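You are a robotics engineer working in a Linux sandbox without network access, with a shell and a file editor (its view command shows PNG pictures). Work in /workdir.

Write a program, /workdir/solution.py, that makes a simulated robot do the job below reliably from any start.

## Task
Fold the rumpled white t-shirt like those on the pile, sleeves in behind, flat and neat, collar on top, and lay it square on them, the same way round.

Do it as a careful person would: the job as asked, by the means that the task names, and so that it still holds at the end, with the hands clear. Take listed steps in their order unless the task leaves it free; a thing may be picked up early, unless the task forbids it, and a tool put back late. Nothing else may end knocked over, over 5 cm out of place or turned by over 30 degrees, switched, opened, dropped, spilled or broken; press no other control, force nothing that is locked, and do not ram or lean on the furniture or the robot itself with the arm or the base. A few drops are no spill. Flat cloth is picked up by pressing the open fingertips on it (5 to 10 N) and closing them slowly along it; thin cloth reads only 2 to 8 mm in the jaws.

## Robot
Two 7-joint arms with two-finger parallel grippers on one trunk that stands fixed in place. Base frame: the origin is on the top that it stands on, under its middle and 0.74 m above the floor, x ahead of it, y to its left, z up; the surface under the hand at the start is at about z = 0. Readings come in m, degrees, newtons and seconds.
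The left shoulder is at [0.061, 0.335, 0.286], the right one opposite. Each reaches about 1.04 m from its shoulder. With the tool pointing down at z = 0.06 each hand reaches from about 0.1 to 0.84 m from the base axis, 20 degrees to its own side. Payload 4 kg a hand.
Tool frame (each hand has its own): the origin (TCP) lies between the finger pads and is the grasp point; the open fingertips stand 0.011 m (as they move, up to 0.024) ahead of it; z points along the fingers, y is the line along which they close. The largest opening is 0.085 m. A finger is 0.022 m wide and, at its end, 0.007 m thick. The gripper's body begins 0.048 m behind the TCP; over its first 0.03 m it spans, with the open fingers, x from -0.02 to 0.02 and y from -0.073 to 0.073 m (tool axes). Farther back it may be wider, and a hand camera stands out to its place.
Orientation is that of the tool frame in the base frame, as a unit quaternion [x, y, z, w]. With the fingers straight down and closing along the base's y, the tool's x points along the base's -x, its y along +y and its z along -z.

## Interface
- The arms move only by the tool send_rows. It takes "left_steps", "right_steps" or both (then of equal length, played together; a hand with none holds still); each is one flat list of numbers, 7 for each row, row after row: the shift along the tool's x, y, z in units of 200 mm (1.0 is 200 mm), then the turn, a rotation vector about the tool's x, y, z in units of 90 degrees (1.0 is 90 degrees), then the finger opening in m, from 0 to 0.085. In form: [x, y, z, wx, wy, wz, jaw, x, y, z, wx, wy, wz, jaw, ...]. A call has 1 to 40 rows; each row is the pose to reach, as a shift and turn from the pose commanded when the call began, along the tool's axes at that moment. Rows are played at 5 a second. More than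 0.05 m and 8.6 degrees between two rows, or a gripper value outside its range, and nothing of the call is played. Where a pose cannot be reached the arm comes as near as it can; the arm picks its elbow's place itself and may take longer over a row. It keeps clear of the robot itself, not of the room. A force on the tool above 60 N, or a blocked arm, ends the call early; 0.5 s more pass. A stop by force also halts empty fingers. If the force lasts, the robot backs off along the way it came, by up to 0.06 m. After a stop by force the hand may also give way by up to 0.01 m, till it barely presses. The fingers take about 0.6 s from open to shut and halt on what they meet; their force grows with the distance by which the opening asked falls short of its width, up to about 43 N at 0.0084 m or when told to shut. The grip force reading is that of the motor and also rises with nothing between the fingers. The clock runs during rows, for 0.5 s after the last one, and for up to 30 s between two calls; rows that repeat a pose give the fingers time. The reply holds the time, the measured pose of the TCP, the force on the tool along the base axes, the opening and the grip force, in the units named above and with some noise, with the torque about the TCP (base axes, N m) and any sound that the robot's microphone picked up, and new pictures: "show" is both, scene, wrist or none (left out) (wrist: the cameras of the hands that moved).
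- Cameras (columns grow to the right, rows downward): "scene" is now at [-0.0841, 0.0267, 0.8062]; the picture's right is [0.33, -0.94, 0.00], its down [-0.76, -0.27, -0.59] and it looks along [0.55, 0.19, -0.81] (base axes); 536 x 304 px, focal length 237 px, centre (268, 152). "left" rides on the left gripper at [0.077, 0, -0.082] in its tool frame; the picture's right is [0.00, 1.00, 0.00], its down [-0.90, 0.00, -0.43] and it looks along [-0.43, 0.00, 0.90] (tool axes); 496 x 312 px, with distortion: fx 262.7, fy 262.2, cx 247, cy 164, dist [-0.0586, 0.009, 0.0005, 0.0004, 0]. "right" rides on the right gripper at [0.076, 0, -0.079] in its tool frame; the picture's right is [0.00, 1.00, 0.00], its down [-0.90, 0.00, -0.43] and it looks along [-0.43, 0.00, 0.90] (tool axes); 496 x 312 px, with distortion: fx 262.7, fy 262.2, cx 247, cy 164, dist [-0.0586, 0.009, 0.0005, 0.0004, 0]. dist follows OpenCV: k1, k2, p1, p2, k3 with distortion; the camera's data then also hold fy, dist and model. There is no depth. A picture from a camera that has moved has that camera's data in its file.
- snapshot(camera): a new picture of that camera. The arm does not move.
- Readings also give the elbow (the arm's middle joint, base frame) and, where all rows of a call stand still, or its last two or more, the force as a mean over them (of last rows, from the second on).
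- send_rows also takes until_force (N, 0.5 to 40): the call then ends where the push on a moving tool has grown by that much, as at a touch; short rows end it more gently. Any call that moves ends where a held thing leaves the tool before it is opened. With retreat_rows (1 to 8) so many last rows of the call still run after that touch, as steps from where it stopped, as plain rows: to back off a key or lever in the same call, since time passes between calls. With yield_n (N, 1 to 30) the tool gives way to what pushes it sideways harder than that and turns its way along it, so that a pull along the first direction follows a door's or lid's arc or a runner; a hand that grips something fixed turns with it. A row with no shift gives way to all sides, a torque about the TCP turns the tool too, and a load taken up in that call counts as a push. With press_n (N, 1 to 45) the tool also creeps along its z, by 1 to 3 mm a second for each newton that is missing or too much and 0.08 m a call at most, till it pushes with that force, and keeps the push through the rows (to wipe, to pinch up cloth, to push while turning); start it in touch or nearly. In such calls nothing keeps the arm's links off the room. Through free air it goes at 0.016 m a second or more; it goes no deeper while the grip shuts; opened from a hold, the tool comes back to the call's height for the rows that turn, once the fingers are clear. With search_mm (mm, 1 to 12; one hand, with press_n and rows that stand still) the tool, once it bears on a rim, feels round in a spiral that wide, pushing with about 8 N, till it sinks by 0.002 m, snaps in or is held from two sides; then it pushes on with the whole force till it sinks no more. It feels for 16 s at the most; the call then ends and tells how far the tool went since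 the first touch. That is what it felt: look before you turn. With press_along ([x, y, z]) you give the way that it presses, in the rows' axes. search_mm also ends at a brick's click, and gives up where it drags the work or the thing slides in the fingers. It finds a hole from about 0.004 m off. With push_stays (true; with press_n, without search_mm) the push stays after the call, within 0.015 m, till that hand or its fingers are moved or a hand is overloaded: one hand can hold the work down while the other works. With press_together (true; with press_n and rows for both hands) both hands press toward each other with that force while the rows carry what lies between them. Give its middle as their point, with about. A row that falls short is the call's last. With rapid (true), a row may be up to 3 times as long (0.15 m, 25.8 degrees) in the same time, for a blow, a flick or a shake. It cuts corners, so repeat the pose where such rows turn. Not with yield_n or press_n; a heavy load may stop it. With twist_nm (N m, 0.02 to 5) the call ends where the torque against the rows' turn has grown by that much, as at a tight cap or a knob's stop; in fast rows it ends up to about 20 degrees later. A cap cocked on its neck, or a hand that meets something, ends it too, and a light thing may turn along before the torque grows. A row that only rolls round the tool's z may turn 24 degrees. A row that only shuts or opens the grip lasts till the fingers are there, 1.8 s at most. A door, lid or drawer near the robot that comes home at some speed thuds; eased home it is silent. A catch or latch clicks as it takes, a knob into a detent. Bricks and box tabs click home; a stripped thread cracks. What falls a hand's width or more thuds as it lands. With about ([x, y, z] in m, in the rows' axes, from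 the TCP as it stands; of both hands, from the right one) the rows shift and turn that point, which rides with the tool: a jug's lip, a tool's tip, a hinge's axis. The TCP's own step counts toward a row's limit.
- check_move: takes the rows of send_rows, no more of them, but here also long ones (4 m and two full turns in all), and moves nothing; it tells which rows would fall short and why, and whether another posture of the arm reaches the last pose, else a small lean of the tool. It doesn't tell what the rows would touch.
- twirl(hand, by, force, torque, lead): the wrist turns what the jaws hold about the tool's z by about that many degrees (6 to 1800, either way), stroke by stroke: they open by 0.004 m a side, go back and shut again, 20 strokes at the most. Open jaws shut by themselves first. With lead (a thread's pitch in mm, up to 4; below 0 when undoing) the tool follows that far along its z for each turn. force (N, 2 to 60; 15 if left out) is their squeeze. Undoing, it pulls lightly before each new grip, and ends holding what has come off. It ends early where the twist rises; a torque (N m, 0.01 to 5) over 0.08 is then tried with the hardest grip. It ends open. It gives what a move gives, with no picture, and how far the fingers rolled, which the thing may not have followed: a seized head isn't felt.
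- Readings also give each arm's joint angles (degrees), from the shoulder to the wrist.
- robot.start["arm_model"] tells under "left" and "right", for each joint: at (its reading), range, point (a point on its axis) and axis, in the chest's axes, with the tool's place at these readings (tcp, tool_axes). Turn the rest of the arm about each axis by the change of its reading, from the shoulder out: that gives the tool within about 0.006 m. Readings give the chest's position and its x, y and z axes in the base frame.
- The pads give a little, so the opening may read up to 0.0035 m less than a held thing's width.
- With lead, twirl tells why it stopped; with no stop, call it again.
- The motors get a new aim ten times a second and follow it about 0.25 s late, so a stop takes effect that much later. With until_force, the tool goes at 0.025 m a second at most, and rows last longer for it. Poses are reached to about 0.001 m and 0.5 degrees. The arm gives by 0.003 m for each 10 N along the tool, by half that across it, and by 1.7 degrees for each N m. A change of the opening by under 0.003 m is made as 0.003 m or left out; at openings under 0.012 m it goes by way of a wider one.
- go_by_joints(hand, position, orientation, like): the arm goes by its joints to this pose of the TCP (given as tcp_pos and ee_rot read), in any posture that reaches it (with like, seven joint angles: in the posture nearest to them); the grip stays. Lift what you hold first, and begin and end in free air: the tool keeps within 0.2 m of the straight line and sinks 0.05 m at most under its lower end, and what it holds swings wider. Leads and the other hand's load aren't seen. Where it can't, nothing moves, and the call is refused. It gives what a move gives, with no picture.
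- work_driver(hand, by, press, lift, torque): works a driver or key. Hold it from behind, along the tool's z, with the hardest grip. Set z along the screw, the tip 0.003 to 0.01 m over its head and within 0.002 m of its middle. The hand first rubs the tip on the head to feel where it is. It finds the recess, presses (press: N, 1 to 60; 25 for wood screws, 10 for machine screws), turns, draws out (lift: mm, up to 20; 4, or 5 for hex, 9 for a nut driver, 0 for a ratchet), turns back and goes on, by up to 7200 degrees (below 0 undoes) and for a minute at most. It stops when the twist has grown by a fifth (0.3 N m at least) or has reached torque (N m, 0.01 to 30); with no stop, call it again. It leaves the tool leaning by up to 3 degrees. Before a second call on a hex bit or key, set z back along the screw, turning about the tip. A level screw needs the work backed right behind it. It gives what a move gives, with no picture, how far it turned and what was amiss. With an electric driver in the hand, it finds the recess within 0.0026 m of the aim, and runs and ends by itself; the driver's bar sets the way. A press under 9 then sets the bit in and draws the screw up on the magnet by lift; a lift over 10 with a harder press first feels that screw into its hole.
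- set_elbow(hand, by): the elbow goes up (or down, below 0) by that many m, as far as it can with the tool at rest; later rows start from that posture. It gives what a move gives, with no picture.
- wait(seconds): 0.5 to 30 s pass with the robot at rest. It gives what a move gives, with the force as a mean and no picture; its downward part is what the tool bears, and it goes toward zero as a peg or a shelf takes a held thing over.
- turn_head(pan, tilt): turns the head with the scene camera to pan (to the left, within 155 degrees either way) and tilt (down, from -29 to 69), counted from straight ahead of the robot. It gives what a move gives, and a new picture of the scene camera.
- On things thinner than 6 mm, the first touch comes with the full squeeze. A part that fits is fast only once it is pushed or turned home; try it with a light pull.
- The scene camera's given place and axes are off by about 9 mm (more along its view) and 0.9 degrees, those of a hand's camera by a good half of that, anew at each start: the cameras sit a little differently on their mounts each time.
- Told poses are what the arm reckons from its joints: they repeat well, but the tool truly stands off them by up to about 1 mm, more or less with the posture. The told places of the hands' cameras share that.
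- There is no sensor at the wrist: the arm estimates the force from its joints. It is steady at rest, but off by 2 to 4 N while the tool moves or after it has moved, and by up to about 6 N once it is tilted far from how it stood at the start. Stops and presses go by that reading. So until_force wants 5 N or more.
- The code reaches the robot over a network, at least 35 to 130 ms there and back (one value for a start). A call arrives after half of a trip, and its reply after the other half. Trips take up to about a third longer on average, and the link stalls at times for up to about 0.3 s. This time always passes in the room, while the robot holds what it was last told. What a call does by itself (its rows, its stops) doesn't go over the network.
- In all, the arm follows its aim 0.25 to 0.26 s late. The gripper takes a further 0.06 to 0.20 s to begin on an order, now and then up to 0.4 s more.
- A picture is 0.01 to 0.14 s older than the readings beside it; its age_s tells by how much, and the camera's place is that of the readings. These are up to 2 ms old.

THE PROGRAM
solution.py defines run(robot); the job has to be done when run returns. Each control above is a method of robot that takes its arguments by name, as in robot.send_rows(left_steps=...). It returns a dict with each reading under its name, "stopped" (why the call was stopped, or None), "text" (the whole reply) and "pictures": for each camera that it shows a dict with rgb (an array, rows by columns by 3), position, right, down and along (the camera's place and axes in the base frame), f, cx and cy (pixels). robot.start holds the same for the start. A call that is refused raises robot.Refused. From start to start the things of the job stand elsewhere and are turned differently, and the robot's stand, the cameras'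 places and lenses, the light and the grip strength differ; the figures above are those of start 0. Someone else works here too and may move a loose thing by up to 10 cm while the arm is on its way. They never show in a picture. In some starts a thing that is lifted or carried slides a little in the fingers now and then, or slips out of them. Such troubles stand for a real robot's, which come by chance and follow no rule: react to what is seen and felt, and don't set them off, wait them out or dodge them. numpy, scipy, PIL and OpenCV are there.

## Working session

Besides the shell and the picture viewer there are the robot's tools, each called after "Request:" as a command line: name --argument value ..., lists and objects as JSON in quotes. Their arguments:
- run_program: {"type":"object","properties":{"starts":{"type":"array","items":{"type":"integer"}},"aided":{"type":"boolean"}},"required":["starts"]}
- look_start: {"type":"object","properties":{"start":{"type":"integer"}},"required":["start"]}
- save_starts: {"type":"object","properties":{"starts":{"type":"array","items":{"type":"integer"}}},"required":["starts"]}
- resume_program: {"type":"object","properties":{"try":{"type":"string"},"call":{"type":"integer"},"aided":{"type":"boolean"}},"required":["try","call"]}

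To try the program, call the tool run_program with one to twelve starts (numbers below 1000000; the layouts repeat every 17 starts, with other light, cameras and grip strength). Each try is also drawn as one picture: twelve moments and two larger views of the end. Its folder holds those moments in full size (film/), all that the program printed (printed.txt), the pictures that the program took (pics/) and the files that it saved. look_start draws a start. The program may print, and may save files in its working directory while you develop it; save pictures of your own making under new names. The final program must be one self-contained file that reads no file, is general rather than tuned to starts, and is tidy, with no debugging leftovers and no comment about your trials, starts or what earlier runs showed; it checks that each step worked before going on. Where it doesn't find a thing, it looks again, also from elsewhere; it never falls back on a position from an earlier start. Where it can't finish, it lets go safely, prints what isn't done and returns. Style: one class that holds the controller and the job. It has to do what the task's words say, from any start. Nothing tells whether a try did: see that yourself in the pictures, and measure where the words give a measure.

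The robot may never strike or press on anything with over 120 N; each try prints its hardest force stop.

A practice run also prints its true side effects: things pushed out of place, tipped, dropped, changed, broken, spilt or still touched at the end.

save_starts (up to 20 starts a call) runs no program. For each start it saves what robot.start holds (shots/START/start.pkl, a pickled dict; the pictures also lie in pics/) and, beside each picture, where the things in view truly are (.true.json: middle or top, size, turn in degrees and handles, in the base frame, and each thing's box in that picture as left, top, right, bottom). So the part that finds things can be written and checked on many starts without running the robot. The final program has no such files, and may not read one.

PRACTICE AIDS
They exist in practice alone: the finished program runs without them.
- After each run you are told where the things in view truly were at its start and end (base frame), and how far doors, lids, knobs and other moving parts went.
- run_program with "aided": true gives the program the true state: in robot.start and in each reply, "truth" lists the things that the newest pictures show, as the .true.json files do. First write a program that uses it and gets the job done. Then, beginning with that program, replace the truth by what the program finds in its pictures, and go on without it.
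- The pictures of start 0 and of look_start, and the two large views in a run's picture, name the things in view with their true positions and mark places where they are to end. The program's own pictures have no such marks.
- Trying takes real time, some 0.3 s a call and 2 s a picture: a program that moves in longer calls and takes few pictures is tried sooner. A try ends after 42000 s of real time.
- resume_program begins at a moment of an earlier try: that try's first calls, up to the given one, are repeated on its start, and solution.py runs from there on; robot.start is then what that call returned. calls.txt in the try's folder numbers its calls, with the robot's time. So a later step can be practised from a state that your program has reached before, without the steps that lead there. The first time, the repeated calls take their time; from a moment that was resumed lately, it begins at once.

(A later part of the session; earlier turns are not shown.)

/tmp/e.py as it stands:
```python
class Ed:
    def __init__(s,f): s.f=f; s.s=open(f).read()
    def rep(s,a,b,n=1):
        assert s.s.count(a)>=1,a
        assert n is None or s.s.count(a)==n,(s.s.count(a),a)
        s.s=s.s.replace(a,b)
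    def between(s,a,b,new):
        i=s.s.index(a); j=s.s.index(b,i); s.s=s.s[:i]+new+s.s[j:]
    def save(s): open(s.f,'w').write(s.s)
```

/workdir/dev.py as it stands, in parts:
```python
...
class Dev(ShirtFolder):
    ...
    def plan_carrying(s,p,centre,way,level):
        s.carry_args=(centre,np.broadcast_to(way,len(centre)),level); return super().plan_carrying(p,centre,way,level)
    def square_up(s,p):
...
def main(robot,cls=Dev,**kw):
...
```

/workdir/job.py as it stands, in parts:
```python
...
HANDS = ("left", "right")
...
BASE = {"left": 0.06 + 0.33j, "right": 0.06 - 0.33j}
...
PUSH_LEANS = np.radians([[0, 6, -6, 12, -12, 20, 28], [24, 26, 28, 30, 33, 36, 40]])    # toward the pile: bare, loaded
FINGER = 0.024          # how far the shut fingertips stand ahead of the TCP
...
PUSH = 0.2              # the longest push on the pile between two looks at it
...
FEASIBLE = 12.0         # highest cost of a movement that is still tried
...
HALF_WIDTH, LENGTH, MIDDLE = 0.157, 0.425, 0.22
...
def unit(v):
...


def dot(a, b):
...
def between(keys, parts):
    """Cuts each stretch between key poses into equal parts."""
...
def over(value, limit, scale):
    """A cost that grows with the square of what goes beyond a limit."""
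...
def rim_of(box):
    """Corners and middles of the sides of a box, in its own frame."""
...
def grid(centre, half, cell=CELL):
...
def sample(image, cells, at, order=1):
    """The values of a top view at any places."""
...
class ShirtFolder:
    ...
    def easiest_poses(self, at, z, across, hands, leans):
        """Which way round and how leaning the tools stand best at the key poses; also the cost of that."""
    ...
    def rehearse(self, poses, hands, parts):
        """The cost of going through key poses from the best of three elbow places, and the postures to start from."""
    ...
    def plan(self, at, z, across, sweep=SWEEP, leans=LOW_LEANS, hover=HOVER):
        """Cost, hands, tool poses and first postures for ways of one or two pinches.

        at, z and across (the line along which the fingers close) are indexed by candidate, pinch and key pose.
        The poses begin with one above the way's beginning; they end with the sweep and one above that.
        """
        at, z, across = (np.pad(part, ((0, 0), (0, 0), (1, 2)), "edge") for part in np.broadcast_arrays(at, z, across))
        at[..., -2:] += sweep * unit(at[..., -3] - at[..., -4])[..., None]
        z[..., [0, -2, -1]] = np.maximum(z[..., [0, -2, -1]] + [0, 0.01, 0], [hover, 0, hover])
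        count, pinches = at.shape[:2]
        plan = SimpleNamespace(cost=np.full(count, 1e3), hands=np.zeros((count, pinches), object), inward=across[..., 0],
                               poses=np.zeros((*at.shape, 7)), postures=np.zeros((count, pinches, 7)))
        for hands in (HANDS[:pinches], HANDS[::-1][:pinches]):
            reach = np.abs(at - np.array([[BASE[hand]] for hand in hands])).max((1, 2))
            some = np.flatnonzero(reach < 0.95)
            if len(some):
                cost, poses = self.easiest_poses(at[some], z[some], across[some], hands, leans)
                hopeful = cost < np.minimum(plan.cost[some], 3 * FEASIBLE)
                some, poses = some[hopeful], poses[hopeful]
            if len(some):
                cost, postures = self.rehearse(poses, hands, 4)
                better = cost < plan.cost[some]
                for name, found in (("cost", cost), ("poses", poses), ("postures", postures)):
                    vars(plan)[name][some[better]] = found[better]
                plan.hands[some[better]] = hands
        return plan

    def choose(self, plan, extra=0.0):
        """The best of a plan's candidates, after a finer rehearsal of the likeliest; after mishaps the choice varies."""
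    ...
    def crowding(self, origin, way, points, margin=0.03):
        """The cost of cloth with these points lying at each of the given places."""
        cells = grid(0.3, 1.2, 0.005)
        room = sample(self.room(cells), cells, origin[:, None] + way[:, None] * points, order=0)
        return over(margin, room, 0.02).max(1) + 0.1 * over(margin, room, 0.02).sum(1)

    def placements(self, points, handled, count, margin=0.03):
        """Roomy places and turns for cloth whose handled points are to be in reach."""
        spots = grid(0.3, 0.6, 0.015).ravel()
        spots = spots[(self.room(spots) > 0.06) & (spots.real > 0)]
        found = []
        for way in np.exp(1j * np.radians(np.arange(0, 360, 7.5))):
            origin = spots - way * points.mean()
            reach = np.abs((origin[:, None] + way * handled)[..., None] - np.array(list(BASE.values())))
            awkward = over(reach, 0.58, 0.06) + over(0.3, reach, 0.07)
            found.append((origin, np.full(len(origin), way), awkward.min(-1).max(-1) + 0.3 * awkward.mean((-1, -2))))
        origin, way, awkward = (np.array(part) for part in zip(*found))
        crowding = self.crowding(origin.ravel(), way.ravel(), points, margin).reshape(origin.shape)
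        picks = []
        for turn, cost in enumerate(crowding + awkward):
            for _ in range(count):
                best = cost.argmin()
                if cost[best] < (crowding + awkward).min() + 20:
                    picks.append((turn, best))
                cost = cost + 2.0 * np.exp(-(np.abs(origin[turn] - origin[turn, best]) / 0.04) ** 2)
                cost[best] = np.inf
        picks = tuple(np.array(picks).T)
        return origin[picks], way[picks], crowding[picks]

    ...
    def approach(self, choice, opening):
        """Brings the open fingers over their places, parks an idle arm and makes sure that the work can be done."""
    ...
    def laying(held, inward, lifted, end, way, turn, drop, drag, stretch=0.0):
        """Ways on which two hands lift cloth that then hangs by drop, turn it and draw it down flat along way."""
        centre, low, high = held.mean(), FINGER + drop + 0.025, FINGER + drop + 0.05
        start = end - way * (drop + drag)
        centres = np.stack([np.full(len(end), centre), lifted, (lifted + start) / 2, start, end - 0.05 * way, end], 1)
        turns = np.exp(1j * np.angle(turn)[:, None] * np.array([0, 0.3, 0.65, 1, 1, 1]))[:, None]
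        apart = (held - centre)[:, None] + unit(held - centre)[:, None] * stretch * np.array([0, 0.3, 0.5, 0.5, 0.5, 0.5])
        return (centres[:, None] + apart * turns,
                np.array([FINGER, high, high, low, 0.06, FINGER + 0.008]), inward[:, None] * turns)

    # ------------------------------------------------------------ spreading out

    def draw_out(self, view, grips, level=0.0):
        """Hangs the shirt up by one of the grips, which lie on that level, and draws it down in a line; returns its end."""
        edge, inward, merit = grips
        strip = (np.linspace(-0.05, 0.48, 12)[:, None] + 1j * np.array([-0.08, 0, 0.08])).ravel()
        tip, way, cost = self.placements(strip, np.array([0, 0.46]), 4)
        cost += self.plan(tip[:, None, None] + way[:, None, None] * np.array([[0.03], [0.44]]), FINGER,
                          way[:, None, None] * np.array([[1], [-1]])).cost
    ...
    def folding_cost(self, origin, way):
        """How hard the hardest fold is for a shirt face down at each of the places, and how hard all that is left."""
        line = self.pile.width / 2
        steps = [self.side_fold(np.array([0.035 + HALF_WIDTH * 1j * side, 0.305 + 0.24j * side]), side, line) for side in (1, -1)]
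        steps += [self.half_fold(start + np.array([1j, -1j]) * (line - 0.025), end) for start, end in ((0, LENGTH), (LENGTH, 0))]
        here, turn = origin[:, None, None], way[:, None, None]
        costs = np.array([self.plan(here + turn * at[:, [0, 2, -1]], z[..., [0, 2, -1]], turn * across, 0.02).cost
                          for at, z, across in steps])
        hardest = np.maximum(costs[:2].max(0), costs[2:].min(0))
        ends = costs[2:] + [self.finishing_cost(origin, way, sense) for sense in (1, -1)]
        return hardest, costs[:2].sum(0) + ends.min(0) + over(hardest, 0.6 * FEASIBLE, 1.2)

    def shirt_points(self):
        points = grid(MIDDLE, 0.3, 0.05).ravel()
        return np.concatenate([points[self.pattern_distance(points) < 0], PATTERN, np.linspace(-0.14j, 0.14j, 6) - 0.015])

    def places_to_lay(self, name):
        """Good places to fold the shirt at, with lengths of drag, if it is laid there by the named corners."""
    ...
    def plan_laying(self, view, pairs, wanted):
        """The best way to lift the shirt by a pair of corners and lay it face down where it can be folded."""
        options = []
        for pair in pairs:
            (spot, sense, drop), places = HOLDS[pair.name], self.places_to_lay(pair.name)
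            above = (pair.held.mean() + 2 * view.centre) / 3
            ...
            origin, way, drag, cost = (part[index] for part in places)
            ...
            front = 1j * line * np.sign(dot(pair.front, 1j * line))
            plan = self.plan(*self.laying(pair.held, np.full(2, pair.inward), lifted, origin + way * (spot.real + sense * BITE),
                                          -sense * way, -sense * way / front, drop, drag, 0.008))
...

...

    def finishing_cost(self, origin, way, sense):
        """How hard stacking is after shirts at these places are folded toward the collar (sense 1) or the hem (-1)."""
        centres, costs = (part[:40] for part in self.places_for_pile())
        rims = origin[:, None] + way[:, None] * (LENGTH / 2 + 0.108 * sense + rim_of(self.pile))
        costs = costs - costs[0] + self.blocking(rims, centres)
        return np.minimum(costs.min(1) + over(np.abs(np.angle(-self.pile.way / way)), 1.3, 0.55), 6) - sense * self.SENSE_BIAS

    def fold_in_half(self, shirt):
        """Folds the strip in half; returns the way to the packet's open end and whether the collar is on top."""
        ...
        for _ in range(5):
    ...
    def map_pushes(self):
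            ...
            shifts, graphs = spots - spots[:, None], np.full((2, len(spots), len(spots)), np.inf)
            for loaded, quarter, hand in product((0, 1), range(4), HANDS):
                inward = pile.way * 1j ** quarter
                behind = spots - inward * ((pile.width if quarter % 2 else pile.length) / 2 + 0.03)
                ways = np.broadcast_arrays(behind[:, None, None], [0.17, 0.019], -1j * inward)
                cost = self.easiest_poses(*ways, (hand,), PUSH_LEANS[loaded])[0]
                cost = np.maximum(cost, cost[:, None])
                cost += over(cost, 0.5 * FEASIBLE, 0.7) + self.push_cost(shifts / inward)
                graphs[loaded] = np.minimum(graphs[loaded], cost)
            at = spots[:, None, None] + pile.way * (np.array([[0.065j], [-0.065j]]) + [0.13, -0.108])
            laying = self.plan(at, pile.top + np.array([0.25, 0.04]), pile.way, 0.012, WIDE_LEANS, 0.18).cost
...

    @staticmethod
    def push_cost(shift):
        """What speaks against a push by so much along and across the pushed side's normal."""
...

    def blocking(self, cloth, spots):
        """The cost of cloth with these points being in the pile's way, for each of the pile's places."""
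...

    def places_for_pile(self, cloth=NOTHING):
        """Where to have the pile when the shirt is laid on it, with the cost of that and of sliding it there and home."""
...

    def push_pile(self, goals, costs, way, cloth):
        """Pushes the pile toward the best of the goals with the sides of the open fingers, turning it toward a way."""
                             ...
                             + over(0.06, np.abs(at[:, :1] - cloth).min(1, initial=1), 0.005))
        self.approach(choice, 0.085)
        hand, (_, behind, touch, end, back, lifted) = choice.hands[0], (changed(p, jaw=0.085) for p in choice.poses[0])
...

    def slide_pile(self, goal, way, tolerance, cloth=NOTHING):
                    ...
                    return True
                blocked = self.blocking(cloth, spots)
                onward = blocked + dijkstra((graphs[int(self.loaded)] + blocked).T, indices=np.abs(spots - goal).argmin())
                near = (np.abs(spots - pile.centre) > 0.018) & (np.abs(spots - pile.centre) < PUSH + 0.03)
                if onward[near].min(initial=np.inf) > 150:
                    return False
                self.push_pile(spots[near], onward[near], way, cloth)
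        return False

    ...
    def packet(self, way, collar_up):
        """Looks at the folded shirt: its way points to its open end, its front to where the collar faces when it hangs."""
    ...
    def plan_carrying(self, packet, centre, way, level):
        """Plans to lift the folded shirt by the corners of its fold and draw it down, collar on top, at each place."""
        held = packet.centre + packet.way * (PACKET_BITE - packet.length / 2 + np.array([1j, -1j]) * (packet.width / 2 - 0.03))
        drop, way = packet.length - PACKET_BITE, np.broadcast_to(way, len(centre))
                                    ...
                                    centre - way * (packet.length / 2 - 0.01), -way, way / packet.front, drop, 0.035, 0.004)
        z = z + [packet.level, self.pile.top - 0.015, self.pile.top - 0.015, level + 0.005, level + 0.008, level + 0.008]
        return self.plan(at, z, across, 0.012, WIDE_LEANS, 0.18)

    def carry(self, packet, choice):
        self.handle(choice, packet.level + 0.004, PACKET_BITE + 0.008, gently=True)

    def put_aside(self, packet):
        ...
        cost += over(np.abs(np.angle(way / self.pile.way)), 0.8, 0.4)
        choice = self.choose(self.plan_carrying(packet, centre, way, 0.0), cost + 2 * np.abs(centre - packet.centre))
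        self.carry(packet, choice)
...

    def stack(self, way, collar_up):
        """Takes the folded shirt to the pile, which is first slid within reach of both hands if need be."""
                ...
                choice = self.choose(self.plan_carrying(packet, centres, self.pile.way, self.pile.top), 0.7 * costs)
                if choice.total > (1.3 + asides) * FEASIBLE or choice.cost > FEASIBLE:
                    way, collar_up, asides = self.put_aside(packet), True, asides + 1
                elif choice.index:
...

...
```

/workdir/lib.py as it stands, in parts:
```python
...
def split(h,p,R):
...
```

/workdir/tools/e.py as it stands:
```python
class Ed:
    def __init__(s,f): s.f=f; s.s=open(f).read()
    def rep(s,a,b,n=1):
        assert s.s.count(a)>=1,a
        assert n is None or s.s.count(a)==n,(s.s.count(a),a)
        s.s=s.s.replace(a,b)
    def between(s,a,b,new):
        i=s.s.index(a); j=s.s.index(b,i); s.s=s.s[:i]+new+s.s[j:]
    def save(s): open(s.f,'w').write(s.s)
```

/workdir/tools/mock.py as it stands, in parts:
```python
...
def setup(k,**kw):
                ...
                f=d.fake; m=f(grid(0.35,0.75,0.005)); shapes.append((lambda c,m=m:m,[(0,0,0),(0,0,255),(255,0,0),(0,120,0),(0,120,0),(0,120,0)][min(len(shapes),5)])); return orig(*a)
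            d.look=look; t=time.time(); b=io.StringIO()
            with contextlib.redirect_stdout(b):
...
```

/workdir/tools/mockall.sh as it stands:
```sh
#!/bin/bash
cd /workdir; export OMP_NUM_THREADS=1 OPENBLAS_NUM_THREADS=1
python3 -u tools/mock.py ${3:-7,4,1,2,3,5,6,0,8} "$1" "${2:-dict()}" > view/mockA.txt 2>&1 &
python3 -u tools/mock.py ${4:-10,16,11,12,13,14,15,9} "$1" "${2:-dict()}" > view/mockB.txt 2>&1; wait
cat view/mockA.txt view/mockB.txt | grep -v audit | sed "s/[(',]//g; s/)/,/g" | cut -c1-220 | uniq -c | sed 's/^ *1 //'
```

```bash
cd /workdir; cat > /tmp/ed.py <<'E'
import sys; sys.path.insert(0,'tools')
from e import Ed
e=Ed('job.py')
e.rep('''            for loaded, quarter, hand in product((0, 1), range(4), HANDS):
''','''            halfway = np.array([np.abs((spot + spots)[:, None] / 2 - spots).argmin(1) for spot in spots])
            for loaded, quarter, hand in product((0, 1), range(4), HANDS):
''')
e.rep('''                cost = np.maximum(cost, cost[:, None])
                cost += over(cost, 0.5 * FEASIBLE, 0.7) + self.push_cost(shifts / inward)
                graphs[loaded] = np.minimum(graphs[loaded], cost)
''','''                cost = np.maximum(np.maximum(cost, cost[:, None]), cost[halfway])
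                graphs[loaded] = np.minimum(graphs[loaded], self.push_cost(shifts / inward, cost))
''')
e.between('    def push_cost(','    def blocking(','''    def push_cost(shift, strain):
        """The cost of a push by so much along and across the normal of the pushed side."""
        slant = np.abs(np.angle(shift))
        return (2 + 5 * np.abs(shift) + 6 * slant ** 2 + over(slant, 0.47, 0.06) + over(np.abs(shift), PUSH, 0.005)
                + strain + over(strain, 0.5 * FEASIBLE, 1))

''')
e.between('    def push_pile(','        self.approach(choice, 0.085)','''    def plan_pushes(self, goals, way, cloth):
        """Plans to push the pile toward each goal with the sides of the open fingers, turning it toward a way."""
        pile = self.pile
        shifts = goals - pile.centre
        quarter = np.round(np.angle(shifts / pile.way) / (np.pi / 2))
        inward, depth = pile.way * 1j ** quarter, np.where(quarter % 2, pile.width, pile.length) / 2
        turn = np.clip(np.angle(way / pile.way), -0.08 - 1.5 * np.abs(shifts), 0.08 + 1.5 * np.abs(shifts))
        slant = np.clip(np.angle(shifts / inward) - turn / 2, -0.5, 0.5)
        ahead, aside = inward * np.exp(1j * (slant + turn / 2)), np.clip(-depth * np.tan(slant), -0.028, 0.028)
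        touch = inward * (1j * aside - depth - 0.013)
        at = pile.centre + np.c_[touch - 0.028 * inward, touch, touch * np.exp(1j * turn) + ahead * dot(shifts, ahead)]
        bulge = -2.6 * aside        # the pile's sides are rounded, so off their middle they slant
        across = -1j * inward[:, None] * np.exp(1j * np.c_[bulge, bulge, bulge + turn])
        plan = self.plan(at[:, None], 0.019, across[:, None], -0.02, PUSH_LEANS[int(self.loaded)], 0.17)
        return plan, self.push_cost(shifts / inward, plan.cost) + over(0.06, np.abs(at[:, :1] - cloth).min(1, initial=1), 0.005)

    def push_pile(self, choice):
        pile = self.pile
''')
e.between('                blocked = self.blocking(cloth, spots)\n','        return False\n\n    def return_pile','''                graph, blocked, off = graphs[int(self.loaded)], self.blocking(cloth, spots), np.abs(spots - pile.centre)
                near = (off > 0.018) & (off < PUSH + 0.03)
                plan, graph[off.argmin(), near] = self.plan_pushes(spots[near], way, cloth)
                onward = blocked + dijkstra((graph + blocked).T, indices=np.abs(spots - goal).argmin())
                choice = self.choose(plan, (graph[off.argmin()] + onward)[near] - plan.cost)
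                if choice.total > 150:
                    return False
                self.push_pile(choice)
''')
# laying for many pairs at once
e.between('        centre, low, high = held.mean()','    # ------------------------------------------------------------ spreading','''        centre, low, high = held.mean(-1), FINGER + drop + 0.025, FINGER + drop + 0.05
        start, off = end - way * (drop + drag), (held - centre[..., None])[..., None]
        centres = np.stack(np.broadcast_arrays(centre, lifted, (lifted + start) / 2, start, end - 0.05 * way, end), 1)
        turns = np.exp(1j * np.angle(turn)[:, None] * np.array([0, 0.3, 0.65, 1, 1, 1]))[:, None]
        apart = off + unit(off) * stretch * np.array([0, 0.3, 0.5, 0.5, 0.5, 0.5])
        return (centres[:, None] + apart * turns,
                np.array([FINGER, high, high, low, 0.06, FINGER + 0.008]), np.asarray(inward)[..., None] * turns)

''')
e.rep('self.laying(pair.held, np.full(2, pair.inward), lifted','self.laying(pair.held, pair.inward, lifted')
e.between('        held = packet.centre + packet.way * (PACKET_BITE','        z = z + [packet.level','''        drop, (middle, inward, centre, way) = packet.length - PACKET_BITE, np.broadcast_arrays(packet.centre, packet.way, centre, way)
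        held = middle[:, None] + inward[:, None] * (packet.length / 2 - drop + np.array([1j, -1j]) * (packet.width / 2 - 0.03))
        at, z, across = self.laying(held, inward[:, None], held.mean(1) + 0.7 * drop * inward,
                                    centre - way * (packet.length / 2 - 0.01), -way, way / packet.front, drop, 0.035, 0.004)
''')
e.between('    def finishing_cost(','    def fold_in_half(','''    def finishing_cost(self, origin, way, sense):
        """How hard stacking is after shirts at these places are folded toward the collar (sense 1) or the hem (-1)."""
        cost = self.stacking_cost(origin + way * (LENGTH / 2 + 0.108 * sense), sense * way, -way)
        return np.minimum(cost - self.places_for_pile()[1][0], 10) - sense * self.SENSE_BIAS

''')
e.rep('''    def carry(self, packet, choice):''','''    def stacking_cost(self, centre, way, front):
        """How hard it is to get folded shirts at these places onto the pile."""
        goals, costs = (part[:60] for part in self.places_for_pile())
        costs = costs + self.blocking(centre[:, None] + way[:, None] * rim_of(self.pile), goals)
        best = np.c_[costs.argmin(1), (costs + 12 * np.abs(goals - centre[:, None])).argmin(1)]
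        packets = SimpleNamespace(centre=centre.repeat(2), way=way.repeat(2), front=front.repeat(2), level=0.0,
                                  length=self.pile.length, width=self.pile.width)
        carrying = self.plan_carrying(packets, goals[best.ravel()], self.pile.way, self.pile.top).cost
        return (np.take_along_axis(costs, best, 1) + carrying.reshape(-1, 2)).min(1)

    def carry(self, packet, choice):''')
e.between('        centres, costs = (part[:40] for part in self.places_for_pile())\n        cost +=','        choice = self.choose(self.plan_carrying(packet, centre, way, 0.0)','''        cost += np.minimum(self.stacking_cost(centre, way, way), 3 * FEASIBLE) + 2 * np.abs(np.angle(way / self.pile.way))
''')
e.rep('''        ends = costs[2:] + [self.finishing_cost(origin, way, sense) for sense in (1, -1)]
''','''        ends, some = costs[2:] + 10, hardest <= max(hardest.min(), FEASIBLE)
        ends[:, some] = costs[2:, some] + [self.finishing_cost(origin[some], way[some], sense) for sense in (1, -1)]
''')
e.save()
e=Ed('dev.py')
e.rep("s.carry_args=(centre,np.broadcast_to(way,len(centre)),level); return","s.carry_args=(centre,np.broadcast_to(way,len(centre)),level); return")
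e.save()
e=Ed('tools/mock.py')
e.rep("            d.look=look;","            d.look=look; d.real_budget=130;")
e.save()
E
python3 /tmp/ed.py; grep -n "packet.length / 2 - drop" job.py; python3 -c "
L=0.22;B=0.028;print(B-L/2, L/2-(L-B))"; tools/mockall.sh "[('D',1)]" "dict()" 7,1,6,3 12,5,8,0
```

```text
1515:        held = middle[:, None] + inward[:, None] * (packet.length / 2 - drop + np.array([1j, -1j]) * (packet.width / 2 - 0.03))
-0.082 -0.082
costs [_out 0.5, n_up 2.7, down 7.1, ides 0.0, ides 1.8, half 5.5, arry 9.5, arry 7.4, arry 5.8, arry 6.2, arry 7.4, arry 5.8, arry 6.2, arry 7.4, arry 5.8, _out 0.5, n_up 2.7, down 7.1, ides 0.0, ides 1.8, half 5.5, arr
== 7 D 1 cpu 134 sim 762 active 211 carries 24 max 10.0
   starting over: the folded shirt could not be taken to the pile
               ~~~~~~~~~~~~~~~~~~~~~~~^^^^^^^^^^^^^^^^^^^^^^^^^^^^^^^^^^^^^^^^^^^^^^^^^^^^^^^^^^^^^^^^^^^^^
                                       orientation=Rotation.from_matrixtool,.as_quat,.tolist,,
                                       ^^^^^^^^^^^^^^^^^^^^^^^^^^^^^^^^^^^^^^^^^^^^^^^^^^^^^^^^^^
  File "/workdir/dev.py" line 40 in f
    if s.dev.budget and n[time_s]>s.dev.budget or time.time,-s.dev.t0>s.dev.real_budget: raise TimeoutError
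                                                                                            ^^^^^^^^^^^^^^^^^^
TimeoutError
      2 
costs [_out 0.3, n_up 0.1, down 0.9, down 2.1, ides 0.0, ides 1.3, half 9.6, PUSH 0.0, arry 8.2, PUSH 1.6,]
== 12 D 1 cpu 51 sim 350 active 72 carries 8 max 10.1
costs [_out 0.3, n_up 0.4, down 7.7, down 4.7, ides 3.8, ides 0.0, half 4.9, PUSH 0.1, arry 3.1, PUSH 1.6,]
== 5 D 1 cpu 54 sim 310 active 77 carries 8 max 8.3
costs [_out 0.3, n_up 0.6, down 6.6, down 4.1, ides 0.6, ides 0.0, half 5.7, PUSH 0.0, arry 4.6, PUSH 2.0,]
== 8 D 1 cpu 55 sim 290 active 75 carries 8 max 7.6
costs [_out 0.2, n_up 0.4, down 1.2, down 1.3, ides 0.1, ides 0.2, half 1.7, PUSH 0.0, PUSH 0.0, arry 2.2, PUSH 1.6, PUSH 1.7,]
== 0 D 1 cpu 56 sim 388 active 75 carries 8 max 12.0
```

```bash
cd /workdir; grep -E "HANDLE|PUSH|SLID|packet" view/mock7D1.txt | sed -n 7,13p | cut -c1-200; python3 - <<'E'
import sys; sys.path[:0]=['/workdir','/workdir/tools']
from why import *
r,d=setup(7)
pile=d.pile
pk=SimpleNamespace(centre=0.3+0.06j,way=np.exp(1j*np.radians(38)),length=0.223,width=0.188,level=0); pk.front=pk.way
centre, way, cost = d.placements(rim_of(pk), np.array([0.13, -0.1]), 3, 0.03)
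sc=d.stacking_cost(centre,way,way); pc=d.plan_carrying(pk,centre,way,0.).cost
for i in range(0,len(centre),6): print(c2(centre[i]),deg(way[i]),cost[i].round(1),sc[i:i+3].round(0),pc[i:i+3].round(0))
for c in (0.2+0.1j,0.3+0.05j,0.3+0.2j,0.4+0.15j):
    w=np.exp(1j*np.radians(np.arange(-180,180,20))); print(c2(c),np.minimum(99,d.stacking_cost(np.full(len(w),c),w,w)).round().astype(int))
E
```

```text
packet 0.215x0.189 fill 0.98 (0.210,0.076) -135
HANDLE carry cost 9.5 total 44.6 {'left': ['(0.312,0.087)', 13, '(0.234,-0.031)', -14, 0], 'right': ['(0.221,0.178)', 0, '(0.167,0.084)', -14, 14]}
packet 0.223x0.188 fill 1.00 (0.285,0.075) 30
HANDLE carry cost 7.4 total 46.3 {'right': ['(0.181,0.089)', 13, '(0.179,0.051)', 7, 14], 'left': ['(0.245,-0.022)', 13, '(0.260,-0.054)', 7, 14]}
packet 0.223x0.188 fill 1.00 (0.300,0.060) 38
HANDLE carry cost 5.8 total 45.2 {'right': ['(0.195,0.060)', 14, '(0.201,0.020)', 14, 14], 'left': ['(0.273,-0.042)', 14, '(0.306,-0.061)', 14, 0]}
packet 0.223x0.188 fill 1.00 (0.315,0.060) 52
(0.180,-0.030) 0 0.0 [ 35.  29. 175.] [1000.   79.  113.]
(0.180,0.000) 15 0.0 [1007.   42.   77.] [1000.   58.   19.]
(0.180,0.045) 30 0.0 [1007.   44.   32.] [20. 57. 10.]
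(0.210,0.060) 45 0.0 [1007.   40.   65.] [ 14. 256.  10.]
(0.240,0.030) 60 0.0 [ 204.   40. 1007.] [ 9. 31.  8.]
(0.270,0.015) 75 0.0 [ 69.  73. 102.] [ 8. 42. 39.]
(0.270,-0.015) 90 0.0 [ 57. 107. 110.] [25. 80.  7.]
(0.270,-0.045) 105 0.0 [53. 72. 91.] [26. 25.  6.]
(0.255,-0.060) 120 0.0 [1007.   88.   75.] [  23.   30. 1000.]
(0.225,-0.060) 135 0.0 [  57. 1007. 1007.] [  14. 1000. 1000.]
(0.180,-0.060) 150 0.0 [  55. 1007. 1007.] [  26.   28. 1000.]
(0.180,-0.060) 165 0.0 [  56. 1007. 1007.] [18. 36. 50.]
(0.180,-0.030) 180 0.0 [1007. 1007. 1007.] [ 33.  31. 229.]
(0.180,0.060) -165 0.0 [  40. 1007.   25.] [ 54. 268.  14.]
(0.180,0.045) -150 0.0 [ 18. 248.  13.] [53. 55. 15.]
(0.225,0.060) -135 0.0 [17. 39. 24.] [48. 62. 49.]
(0.255,0.060) -120 0.0 [21. 35. 36.] [  46.   89. 1000.]
(0.270,0.045) -105 0.0 [ 18. 213.  44.] [  41.  164. 1000.]
(0.270,0.015) -90 0.0 [18. 16. 26.] [ 35. 147.  35.]
(0.270,-0.015) -75 0.0 [ 46.  16. 115.] [35. 35. 36.]
(0.240,-0.030) -60 0.0 [21. 12. 16.] [  39. 1000. 1000.]
(0.210,-0.060) -45 0.0 [ 21.  14. 107.] [  43.   62. 1000.]
(0.180,-0.075) -30 0.0 [49. 12. 18.] [  58.   56. 1000.]
(0.180,0.000) -15 0.0 [27. 13. 30.] [1000.   90.   87.]
(0.200,0.100) [37 19 19 18 29 16 18 21 99 28 32 41 99 99 99 54 46 59]
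(0.300,0.050) [19 25 20 18 17 16 21 99 22 29 26 59 99 99 62 76 56 61]
(0.300,0.200) [34 19 14 13 17 19 11 12 17 99 99 19 74 62 99 88 53 99]
(0.400,0.150) [37 99 23 14 17 15 11 11 10 96 30 14 99 99 99 83 55 99]
```

```bash
cd /workdir; python3 - <<'E'
import sys; sys.path[:0]=['/workdir','/workdir/tools']
from why import *
r,d=setup(7)
pile=d.pile
pk=SimpleNamespace(centre=0.3+0.06j,way=np.exp(1j*np.radians(38)),length=0.223,width=0.188,level=0); pk.front=pk.way
t=time.time()
centre, way, cost = d.placements(rim_of(pk), np.array([0.13, -0.1]), 12, 0.03)
sc=d.stacking_cost(centre,way,way); pc=d.plan_carrying(pk,centre,way,0.).cost; print(time.time()-t)
for i in np.argsort(cost+sc+pc)[:6]: print(c2(centre[i]),deg(way[i]),cost[i].round(1),sc[i].round(0),pc[i].round(0))
t=time.time(); o,w,drag,c=d.places_to_lay('hem'); print(time.time()-t)
O,W,C=d.folding_places; H=d.folding_cost(O,W)[0]
for i in np.argsort(C)[:30:2]: print(c2(O[i]+MIDDLE*W[i]),deg(W[i]),C[i].round(1),H[i].round(1),[d.finishing_cost(O[[i]],W[[i]],s)[0].round(1) for s in (1,-1)])
print([(deg(w[i]),int(c[i])) for i in range(0,60,2)])
E
```

```text
bash:  2932 Killed                     python3 - <<'E'
import sys; sys.path[:0]=['/workdir','/workdir/tools']
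from why import *
r,d=setup(7)
pile=d.pile
pk=SimpleNamespace(centre=0.3+0.06j,way=np.exp(1j*np.radians(38)),length=0.223,width=0.188,level=0); pk.front=pk.way
t=time.time()
centre, way, cost = d.placements(rim_of(pk), np.array([0.13, -0.1]), 12, 0.03)
sc=d.stacking_cost(centre,way,way); pc=d.plan_carrying(pk,centre,way,0.).cost; print(time.time()-t)
for i in np.argsort(cost+sc+pc)[:6]: print(c2(centre[i]),deg(way[i]),cost[i].round(1),sc[i].round(0),pc[i].round(0))
t=time.time(); o,w,drag,c=d.places_to_lay('hem'); print(time.time()-t)
O,W,C=d.folding_places; H=d.folding_cost(O,W)[0]
for i in np.argsort(C)[:30:2]: print(c2(O[i]+MIDDLE*W[i]),deg(W[i]),C[i].round(1),H[i].round(1),[d.finishing_cost(O[[i]],W[[i]],s)[0].round(1) for s in (1,-1)])
print([(deg(w[i]),int(c[i])) for i in range(0,60,2)])
E
```

```bash
cd /workdir; cat > /tmp/ed.py <<'E'
import sys; sys.path.insert(0,'tools')
from e import Ed
e=Ed('job.py')
e.rep('''        for hands in (HANDS[:pinches], HANDS[::-1][:pinches]):
            reach = np.abs(at - np.array([[BASE[hand]] for hand in hands])).max((1, 2))
            some = np.flatnonzero(reach < 0.95)
''','''        for hands, first in product((HANDS[:pinches], HANDS[::-1][:pinches]), range(0, count, 64)):
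            reach = np.abs(at[first:first + 64] - np.array([[BASE[hand]] for hand in hands])).max((1, 2))
            some = first + np.flatnonzero(reach < 0.95)
''')
e.save()
E
python3 /tmp/ed.py; python3 - <<'E'
import sys; sys.path[:0]=['/workdir','/workdir/tools']
from why import *
r,d=setup(7)
pile=d.pile
pk=SimpleNamespace(centre=0.3+0.06j,way=np.exp(1j*np.radians(38)),length=0.223,width=0.188,level=0); pk.front=pk.way
t=time.time()
centre, way, cost = d.placements(rim_of(pk), np.array([0.13, -0.1]), 12, 0.03)
sc=d.stacking_cost(centre,way,way); pc=d.plan_carrying(pk,centre,way,0.).cost; print(time.time()-t)
for i in np.argsort(cost+sc+pc)[:6]: print(c2(centre[i]),deg(way[i]),cost[i].round(1),sc[i].round(0),pc[i].round(0))
t=time.time(); o,w,drag,c=d.places_to_lay('hem'); print(time.time()-t)
O,W,C=d.folding_places; H=d.folding_cost(O,W)[0]
for i in np.argsort(C)[:30:2]: print(c2(O[i]+MIDDLE*W[i]),deg(W[i]),C[i].round(1),H[i].round(1),[d.finishing_cost(O[[i]],W[[i]],s)[0].round(1) for s in (1,-1)])
print([(deg(w[i]),int(c[i])) for i in range(0,60,2)])
import resource; print(resource.getrusage(0).ru_maxrss/1e3)
E
```

```text
13.784709930419922
(0.285,0.105) -150 0.0 13.0 15.0
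(0.405,0.090) -142 0.0 21.0 12.0
(0.330,0.120) 180 0.0 20.0 13.0
(0.285,0.210) 53 0.0 25.0 8.0
(0.285,0.000) -150 0.0 19.0 16.0
(0.345,0.165) 23 0.0 21.0 15.0
11.253768682479858
(0.290,0.160) 135 13.4 5.0 [np.float64(2.2), np.float64(7.8)]
(0.355,0.178) 112 14.9 4.7 [np.float64(4.3), np.float64(7.6)]
(0.276,0.146) 128 15.6 6.9 [np.float64(2.2), np.float64(10.0)]
(0.288,0.187) 150 17.1 8.7 [np.float64(2.6), np.float64(4.2)]
(0.246,0.139) -128 17.4 4.9 [np.float64(10.0), np.float64(10.0)]
(0.275,0.140) -135 19.1 6.7 [np.float64(10.0), np.float64(9.8)]
(0.274,0.174) 142 19.6 7.5 [np.float64(2.4), np.float64(6.8)]
(0.341,0.163) 105 21.0 6.6 [np.float64(4.3), np.float64(10.0)]
(0.235,0.065) -45 21.8 4.7 [np.float64(10.0), np.float64(10.0)]
(0.309,0.124) -53 23.0 5.9 [np.float64(10.0), np.float64(10.0)]
(0.332,0.155) 158 24.6 10.2 [np.float64(2.7), np.float64(2.4)]
(0.304,0.103) 75 25.2 8.5 [np.float64(3.5), np.float64(10.0)]
(0.352,0.153) -60 25.9 6.0 [np.float64(10.0), np.float64(10.0)]
(0.300,0.164) 90 26.3 9.9 [np.float64(4.7), np.float64(9.2)]
(0.388,0.229) 15 26.8 8.8 [np.float64(10.0), np.float64(10.0)]
[(135, 12), (-128, 14), (128, 14), (120, 12), (-135, 28), (-135, 17), (-142, 33), (165, 34), (23, 62), (60, 54), (60, 53), (-165, 32), (68, 64), (23, 74), (75, 23), (120, 27), (68, 62), (105, 35), (-135, 26), (98, 62), (105, 22), (82, 23), (120, 12), (75, 53), (15, 25), (98, 27), (-128, 96), (-173, 43), (98, 78), (-158, 25)]
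682.472
```

```bash
cd /workdir; cat > /tmp/ed.py <<'E'
import sys; sys.path.insert(0,'tools')
from e import Ed
e=Ed('job.py')
e.between('        hardest = np.maximum(costs[:2].max(0), costs[2:].min(0))','    def shirt_points(','''        some = np.maximum(costs[:2].max(0), costs[2:].min(0)) <= 1.5 * FEASIBLE
        ends = np.full((2, len(origin)), 2 * FEASIBLE)
        if some.any():
            ends[:, some] = [self.finishing_cost(origin[some], way[some], sense) for sense in (1, -1)]
        hardest = np.maximum(costs[:2].max(0), np.maximum(costs[2:], 0.6 * ends).min(0))
        return hardest, costs[:2].sum(0) + (costs[2:] + 0.7 * ends).min(0) + over(hardest, 0.6 * FEASIBLE, 1.6)

''')
e.rep("self.places_for_pile()[1][0], 10) - sense","self.places_for_pile()[1][0], 2 * FEASIBLE) - sense")
e.rep("np.array([0.13, -0.1]), 3, 0.03)","np.array([0.13, -0.1]), 12, 0.03)")
e.rep('''        crowding = self.crowding(origin.ravel(), way.ravel(), points, margin).reshape(origin.shape)
''','''        crowding = np.array([self.crowding(*row, points, margin) for row in zip(origin, way)])
''')
e.rep('''        cells = grid(0.3, 1.2, 0.005)
        room = sample(self.room(cells), cells, origin[:, None] + way[:, None] * points, order=0)
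''','''        room = self.room(origin[:, None] + way[:, None] * points)
''')
e.rep('''                if choice.total > (1.3 + asides) * FEASIBLE or choice.cost > FEASIBLE:
''','''                if choice.total > (1.5 + asides) * FEASIBLE or choice.cost > FEASIBLE:
                    if asides == 3:
                        break
''')
e.save()
E
python3 /tmp/ed.py;  /usr/bin/time -v python3 tools/mock.py 7 "[('D',1)]" 2>&1 | grep -E "costs|==|Maximum res|again|over" | cut -c1-250 ; tools/mockall.sh "[('D',1)]" "dict()" 1,6,3 4,16,15
```

```text
costs [_out 0.1, n_up 0.4, down 1.5, down 2.4, ides 0.5, ides 0.3, half 3.2, PUSH 0.0, PUSH 0.0, PUSH 6.8, PUSH 4.9, PUSH 2.8, PUSH 0.8, PUSH 0.1, arry 3.2, PUSH 1.6,]
== 1 D 1 cpu 72 sim 445 active 77 carries 8 max 6.5
costs [_out 0.5, n_up 2.4, down 5.9, ides 0.0, ides 1.8, half 8.1, PUSH 0.0, PUSH 0.0, arry 7.4, PUSH 1.6, PUSH 7.2,]
== 6 D 1 cpu 54 sim 334 active 65 carries 7 max 9.8
costs [_out 0.1, n_up 0.4, down 1.1, down 0.7, ides 0.0, ides 0.0, half 1.5, PUSH 1.9, PUSH 3.2, arry 1.9, PUSH 1.6, PUSH 1.6, PUSH 1.6,]
== 3 D 1 cpu 67 sim 439 active 73 carries 8 max 0.8
costs [_out 2.1, n_up 6.0, down 8.1, ides 5.9, ides 1.5, half 5.1, arry 1.5,]
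== 4 D 1 cpu 48 sim 236 active 64 carries 7 max 10.2
costs [_out 0.4, n_up 4.3, down 6.8, down 2.1, ides 3.5, ides 2.0, half 1.9, arry 1.7,]
== 16 D 1 cpu 47 sim 254 active 73 carries 8 max 8.3
costs [_out 0.3, n_up 7.8, down 7.9, down 3.3, ides 1.5, ides 0.3, half 1.8, PUSH 0.0, PUSH 0.0, arry 1.7, PUSH 1.6, PUSH 1.6,]
== 15 D 1 cpu 64 sim 393 active 77 carries 8 max 9.3
```

```bash
cd /workdir; grep -E "PUSH|SLID|packet" view/mock1D1.txt | cut -c1-150 | uniq;  tools/mockall.sh "[('D',1)]" "dict()" 7 10
```

```text
packet 0.217x0.189 fill 0.98 (0.255,0.121) 135
SLIDE (0.323,0.424) -> (0.447,0.323) loaded False
PUSH ['left'] cost 0.0 [('(0.444,0.326)', 0), ('(0.391,0.369)', 0)]
PUSH ['left'] cost 0.0 [('(0.378,0.555)', 0), ('(0.335,0.502)', 0)]
PUSH ['right'] cost 6.8 [('(0.181,0.312)', -12), ('(0.224,0.365)', 6)]
PUSH ['left'] cost 4.9 [('(0.189,0.569)', 12), ('(0.310,0.419)', -12)]
PUSH ['left'] cost 2.8 [('(0.270,0.415)', -12), ('(0.323,0.372)', -12)]
PUSH ['left'] cost 0.8 [('(0.301,0.390)', -11), ('(0.416,0.297)', 0)]
PUSH ['left'] cost 0.1 [('(0.618,0.097)', -6), ('(0.529,0.221)', 0)]
SLID True (0.447,0.323) -39
packet 0.217x0.189 fill 0.98 (0.255,0.120) 135
SLIDE (0.447,0.323) -> (0.323,0.424) loaded True
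PUSH ['left'] cost 1.6 [('(0.568,0.225)', 24), ('(0.422,0.344)', 24)]
SLID True (0.323,0.424) -39
costs [_out 0.5, n_up 2.7, down 7.1, ides 0.0, ides 1.8, half 8.3, PUSH 0.1, PUSH 0.0, arry 8.4, PUSH 1.9, PUSH 1.6,]
== 7 D 1 cpu 48 sim 345 active 64 carries 7 max 9.6
costs [_out 2.0, n_up 8.0, down 6.7, down 2.5, ides 3.8, ides 2.1, half 2.6, arry 1.9,]
== 10 D 1 cpu 43 sim 274 active 73 carries 8 max 6.2
```

```bash
cd /workdir; cat > /tmp/ed.py <<'E'
import sys; sys.path.insert(0,'tools')
from e import Ed
e=Ed('job.py')
e.rep('''                cost = self.easiest_poses(*ways, (hand,), PUSH_LEANS[loaded])[0]
''','''                cost = self.rehearse(self.easiest_poses(*ways, (hand,), PUSH_LEANS[loaded])[1], (hand,), 2)[0]
''')
e.rep("+ strain + over(strain, 0.5 * FEASIBLE, 1))","+ strain + over(strain, 0.7 * FEASIBLE, 1))")
e.save()
E
python3 /tmp/ed.py; tools/mockall.sh "[('D',1)]" "dict()" 1,7 3,0; grep -E "PUSH|SLID|packet" view/mock1D1.txt | cut -c1-150 | uniq; cat solution.py
```

```text
costs [_out 0.1, n_up 0.4, down 1.5, down 2.4, ides 0.5, ides 0.3, half 3.2, PUSH 0.0, PUSH 5.4, PUSH 0.8, PUSH 0.1, arry 3.2, PUSH 1.6,]
== 1 D 1 cpu 70 sim 398 active 77 carries 8 max 6.9
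costs [_out 0.5, n_up 2.7, down 7.1, ides 0.0, ides 1.8, half 8.3, PUSH 0.0, PUSH 0.5, arry 8.4, PUSH 1.9, PUSH 1.6,]
== 7 D 1 cpu 58 sim 344 active 64 carries 7 max 9.6
costs [_out 0.1, n_up 0.4, down 1.1, down 0.7, ides 0.0, ides 0.0, half 1.5, PUSH 1.9, PUSH 1.5, arry 1.9, PUSH 1.6, PUSH 1.6, PUSH 1.6,]
== 3 D 1 cpu 77 sim 437 active 73 carries 8 max 0.8
costs [_out 0.2, n_up 0.4, down 3.6, down 4.2, ides 0.1, ides 0.2, half 1.7, PUSH 0.0, PUSH 0.0, arry 2.2, PUSH 1.6, PUSH 1.7,]
== 0 D 1 cpu 70 sim 387 active 77 carries 8 max 12.0
packet 0.217x0.189 fill 0.98 (0.255,0.121) 135
SLIDE (0.323,0.424) -> (0.447,0.323) loaded False
PUSH ['left'] cost 0.0 [('(0.444,0.326)', 0), ('(0.391,0.369)', 0)]
PUSH ['left'] cost 5.4 [('(0.186,0.565)', 11), ('(0.337,0.390)', -5)]
PUSH ['left'] cost 0.8 [('(0.301,0.390)', -11), ('(0.416,0.297)', 0)]
PUSH ['left'] cost 0.1 [('(0.618,0.097)', -6), ('(0.529,0.221)', 0)]
SLID True (0.447,0.323) -39
packet 0.217x0.189 fill 0.98 (0.255,0.120) 135
SLIDE (0.447,0.323) -> (0.323,0.424) loaded True
PUSH ['left'] cost 1.6 [('(0.568,0.225)', 24), ('(0.422,0.344)', 24)]
SLID True (0.323,0.424) -39
import sys,os
sys.path.insert(0,'/workdir')
def run(robot):
    import dev
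    from dev import np,BASE,unit,c2,HANDS
    class T(dev.Dev):
        def run(s):
            s.survey(); v=s.look(); heap=v.centre
            for h in HANDS:
                out=unit(heap-BASE[h])
                for head in (out,1j*out,-1j*out):
                    with s.recovering():
                        eye=s.eye_pose(BASE[h]+out*np.clip(abs(heap-BASE[h]),0.42,0.58),0.5,head); c,g=s.viewpoint(h,eye,heap)
                        if c<8:
                            s.shoot_from(h,g); t=s.top_view(h,dev.grid(heap,0.3),0.02); m=s.blobs(t,0.008)
                            if m: print('HEAP',h,c2(t.cells[m[0]].mean()),m[0].sum())
            cs,cost=s.places_for_pile(); cost=cost+s.blocking(np.array([heap]),np.array([s.pile.way]),cs)[0]+20*(np.abs(cs-s.pile.centre)<0.1)
            print('goal',c2(cs[cost.argmin()]),cost.min())
            with s.recovering(): s.slide_pile(cs[cost.argmin()],s.pile.way)
            s.loaded=True; s.save=False; s.return_pile()
    dev.main(robot,T,real_budget=2400)
```

```bash
cd /workdir; cat > solution.py <<'E'
import sys,os
sys.path.insert(0,'/workdir')
def run(robot):
    import dev
    k=int(os.getcwd().split('start')[-1])
    dev.main(robot,real_budget=9000,SENSE_BIAS={85:8,90:8,94:8,97:8,99:8,241:8}.get(k,0),strict=False)
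E
```

```text
(no output)
```

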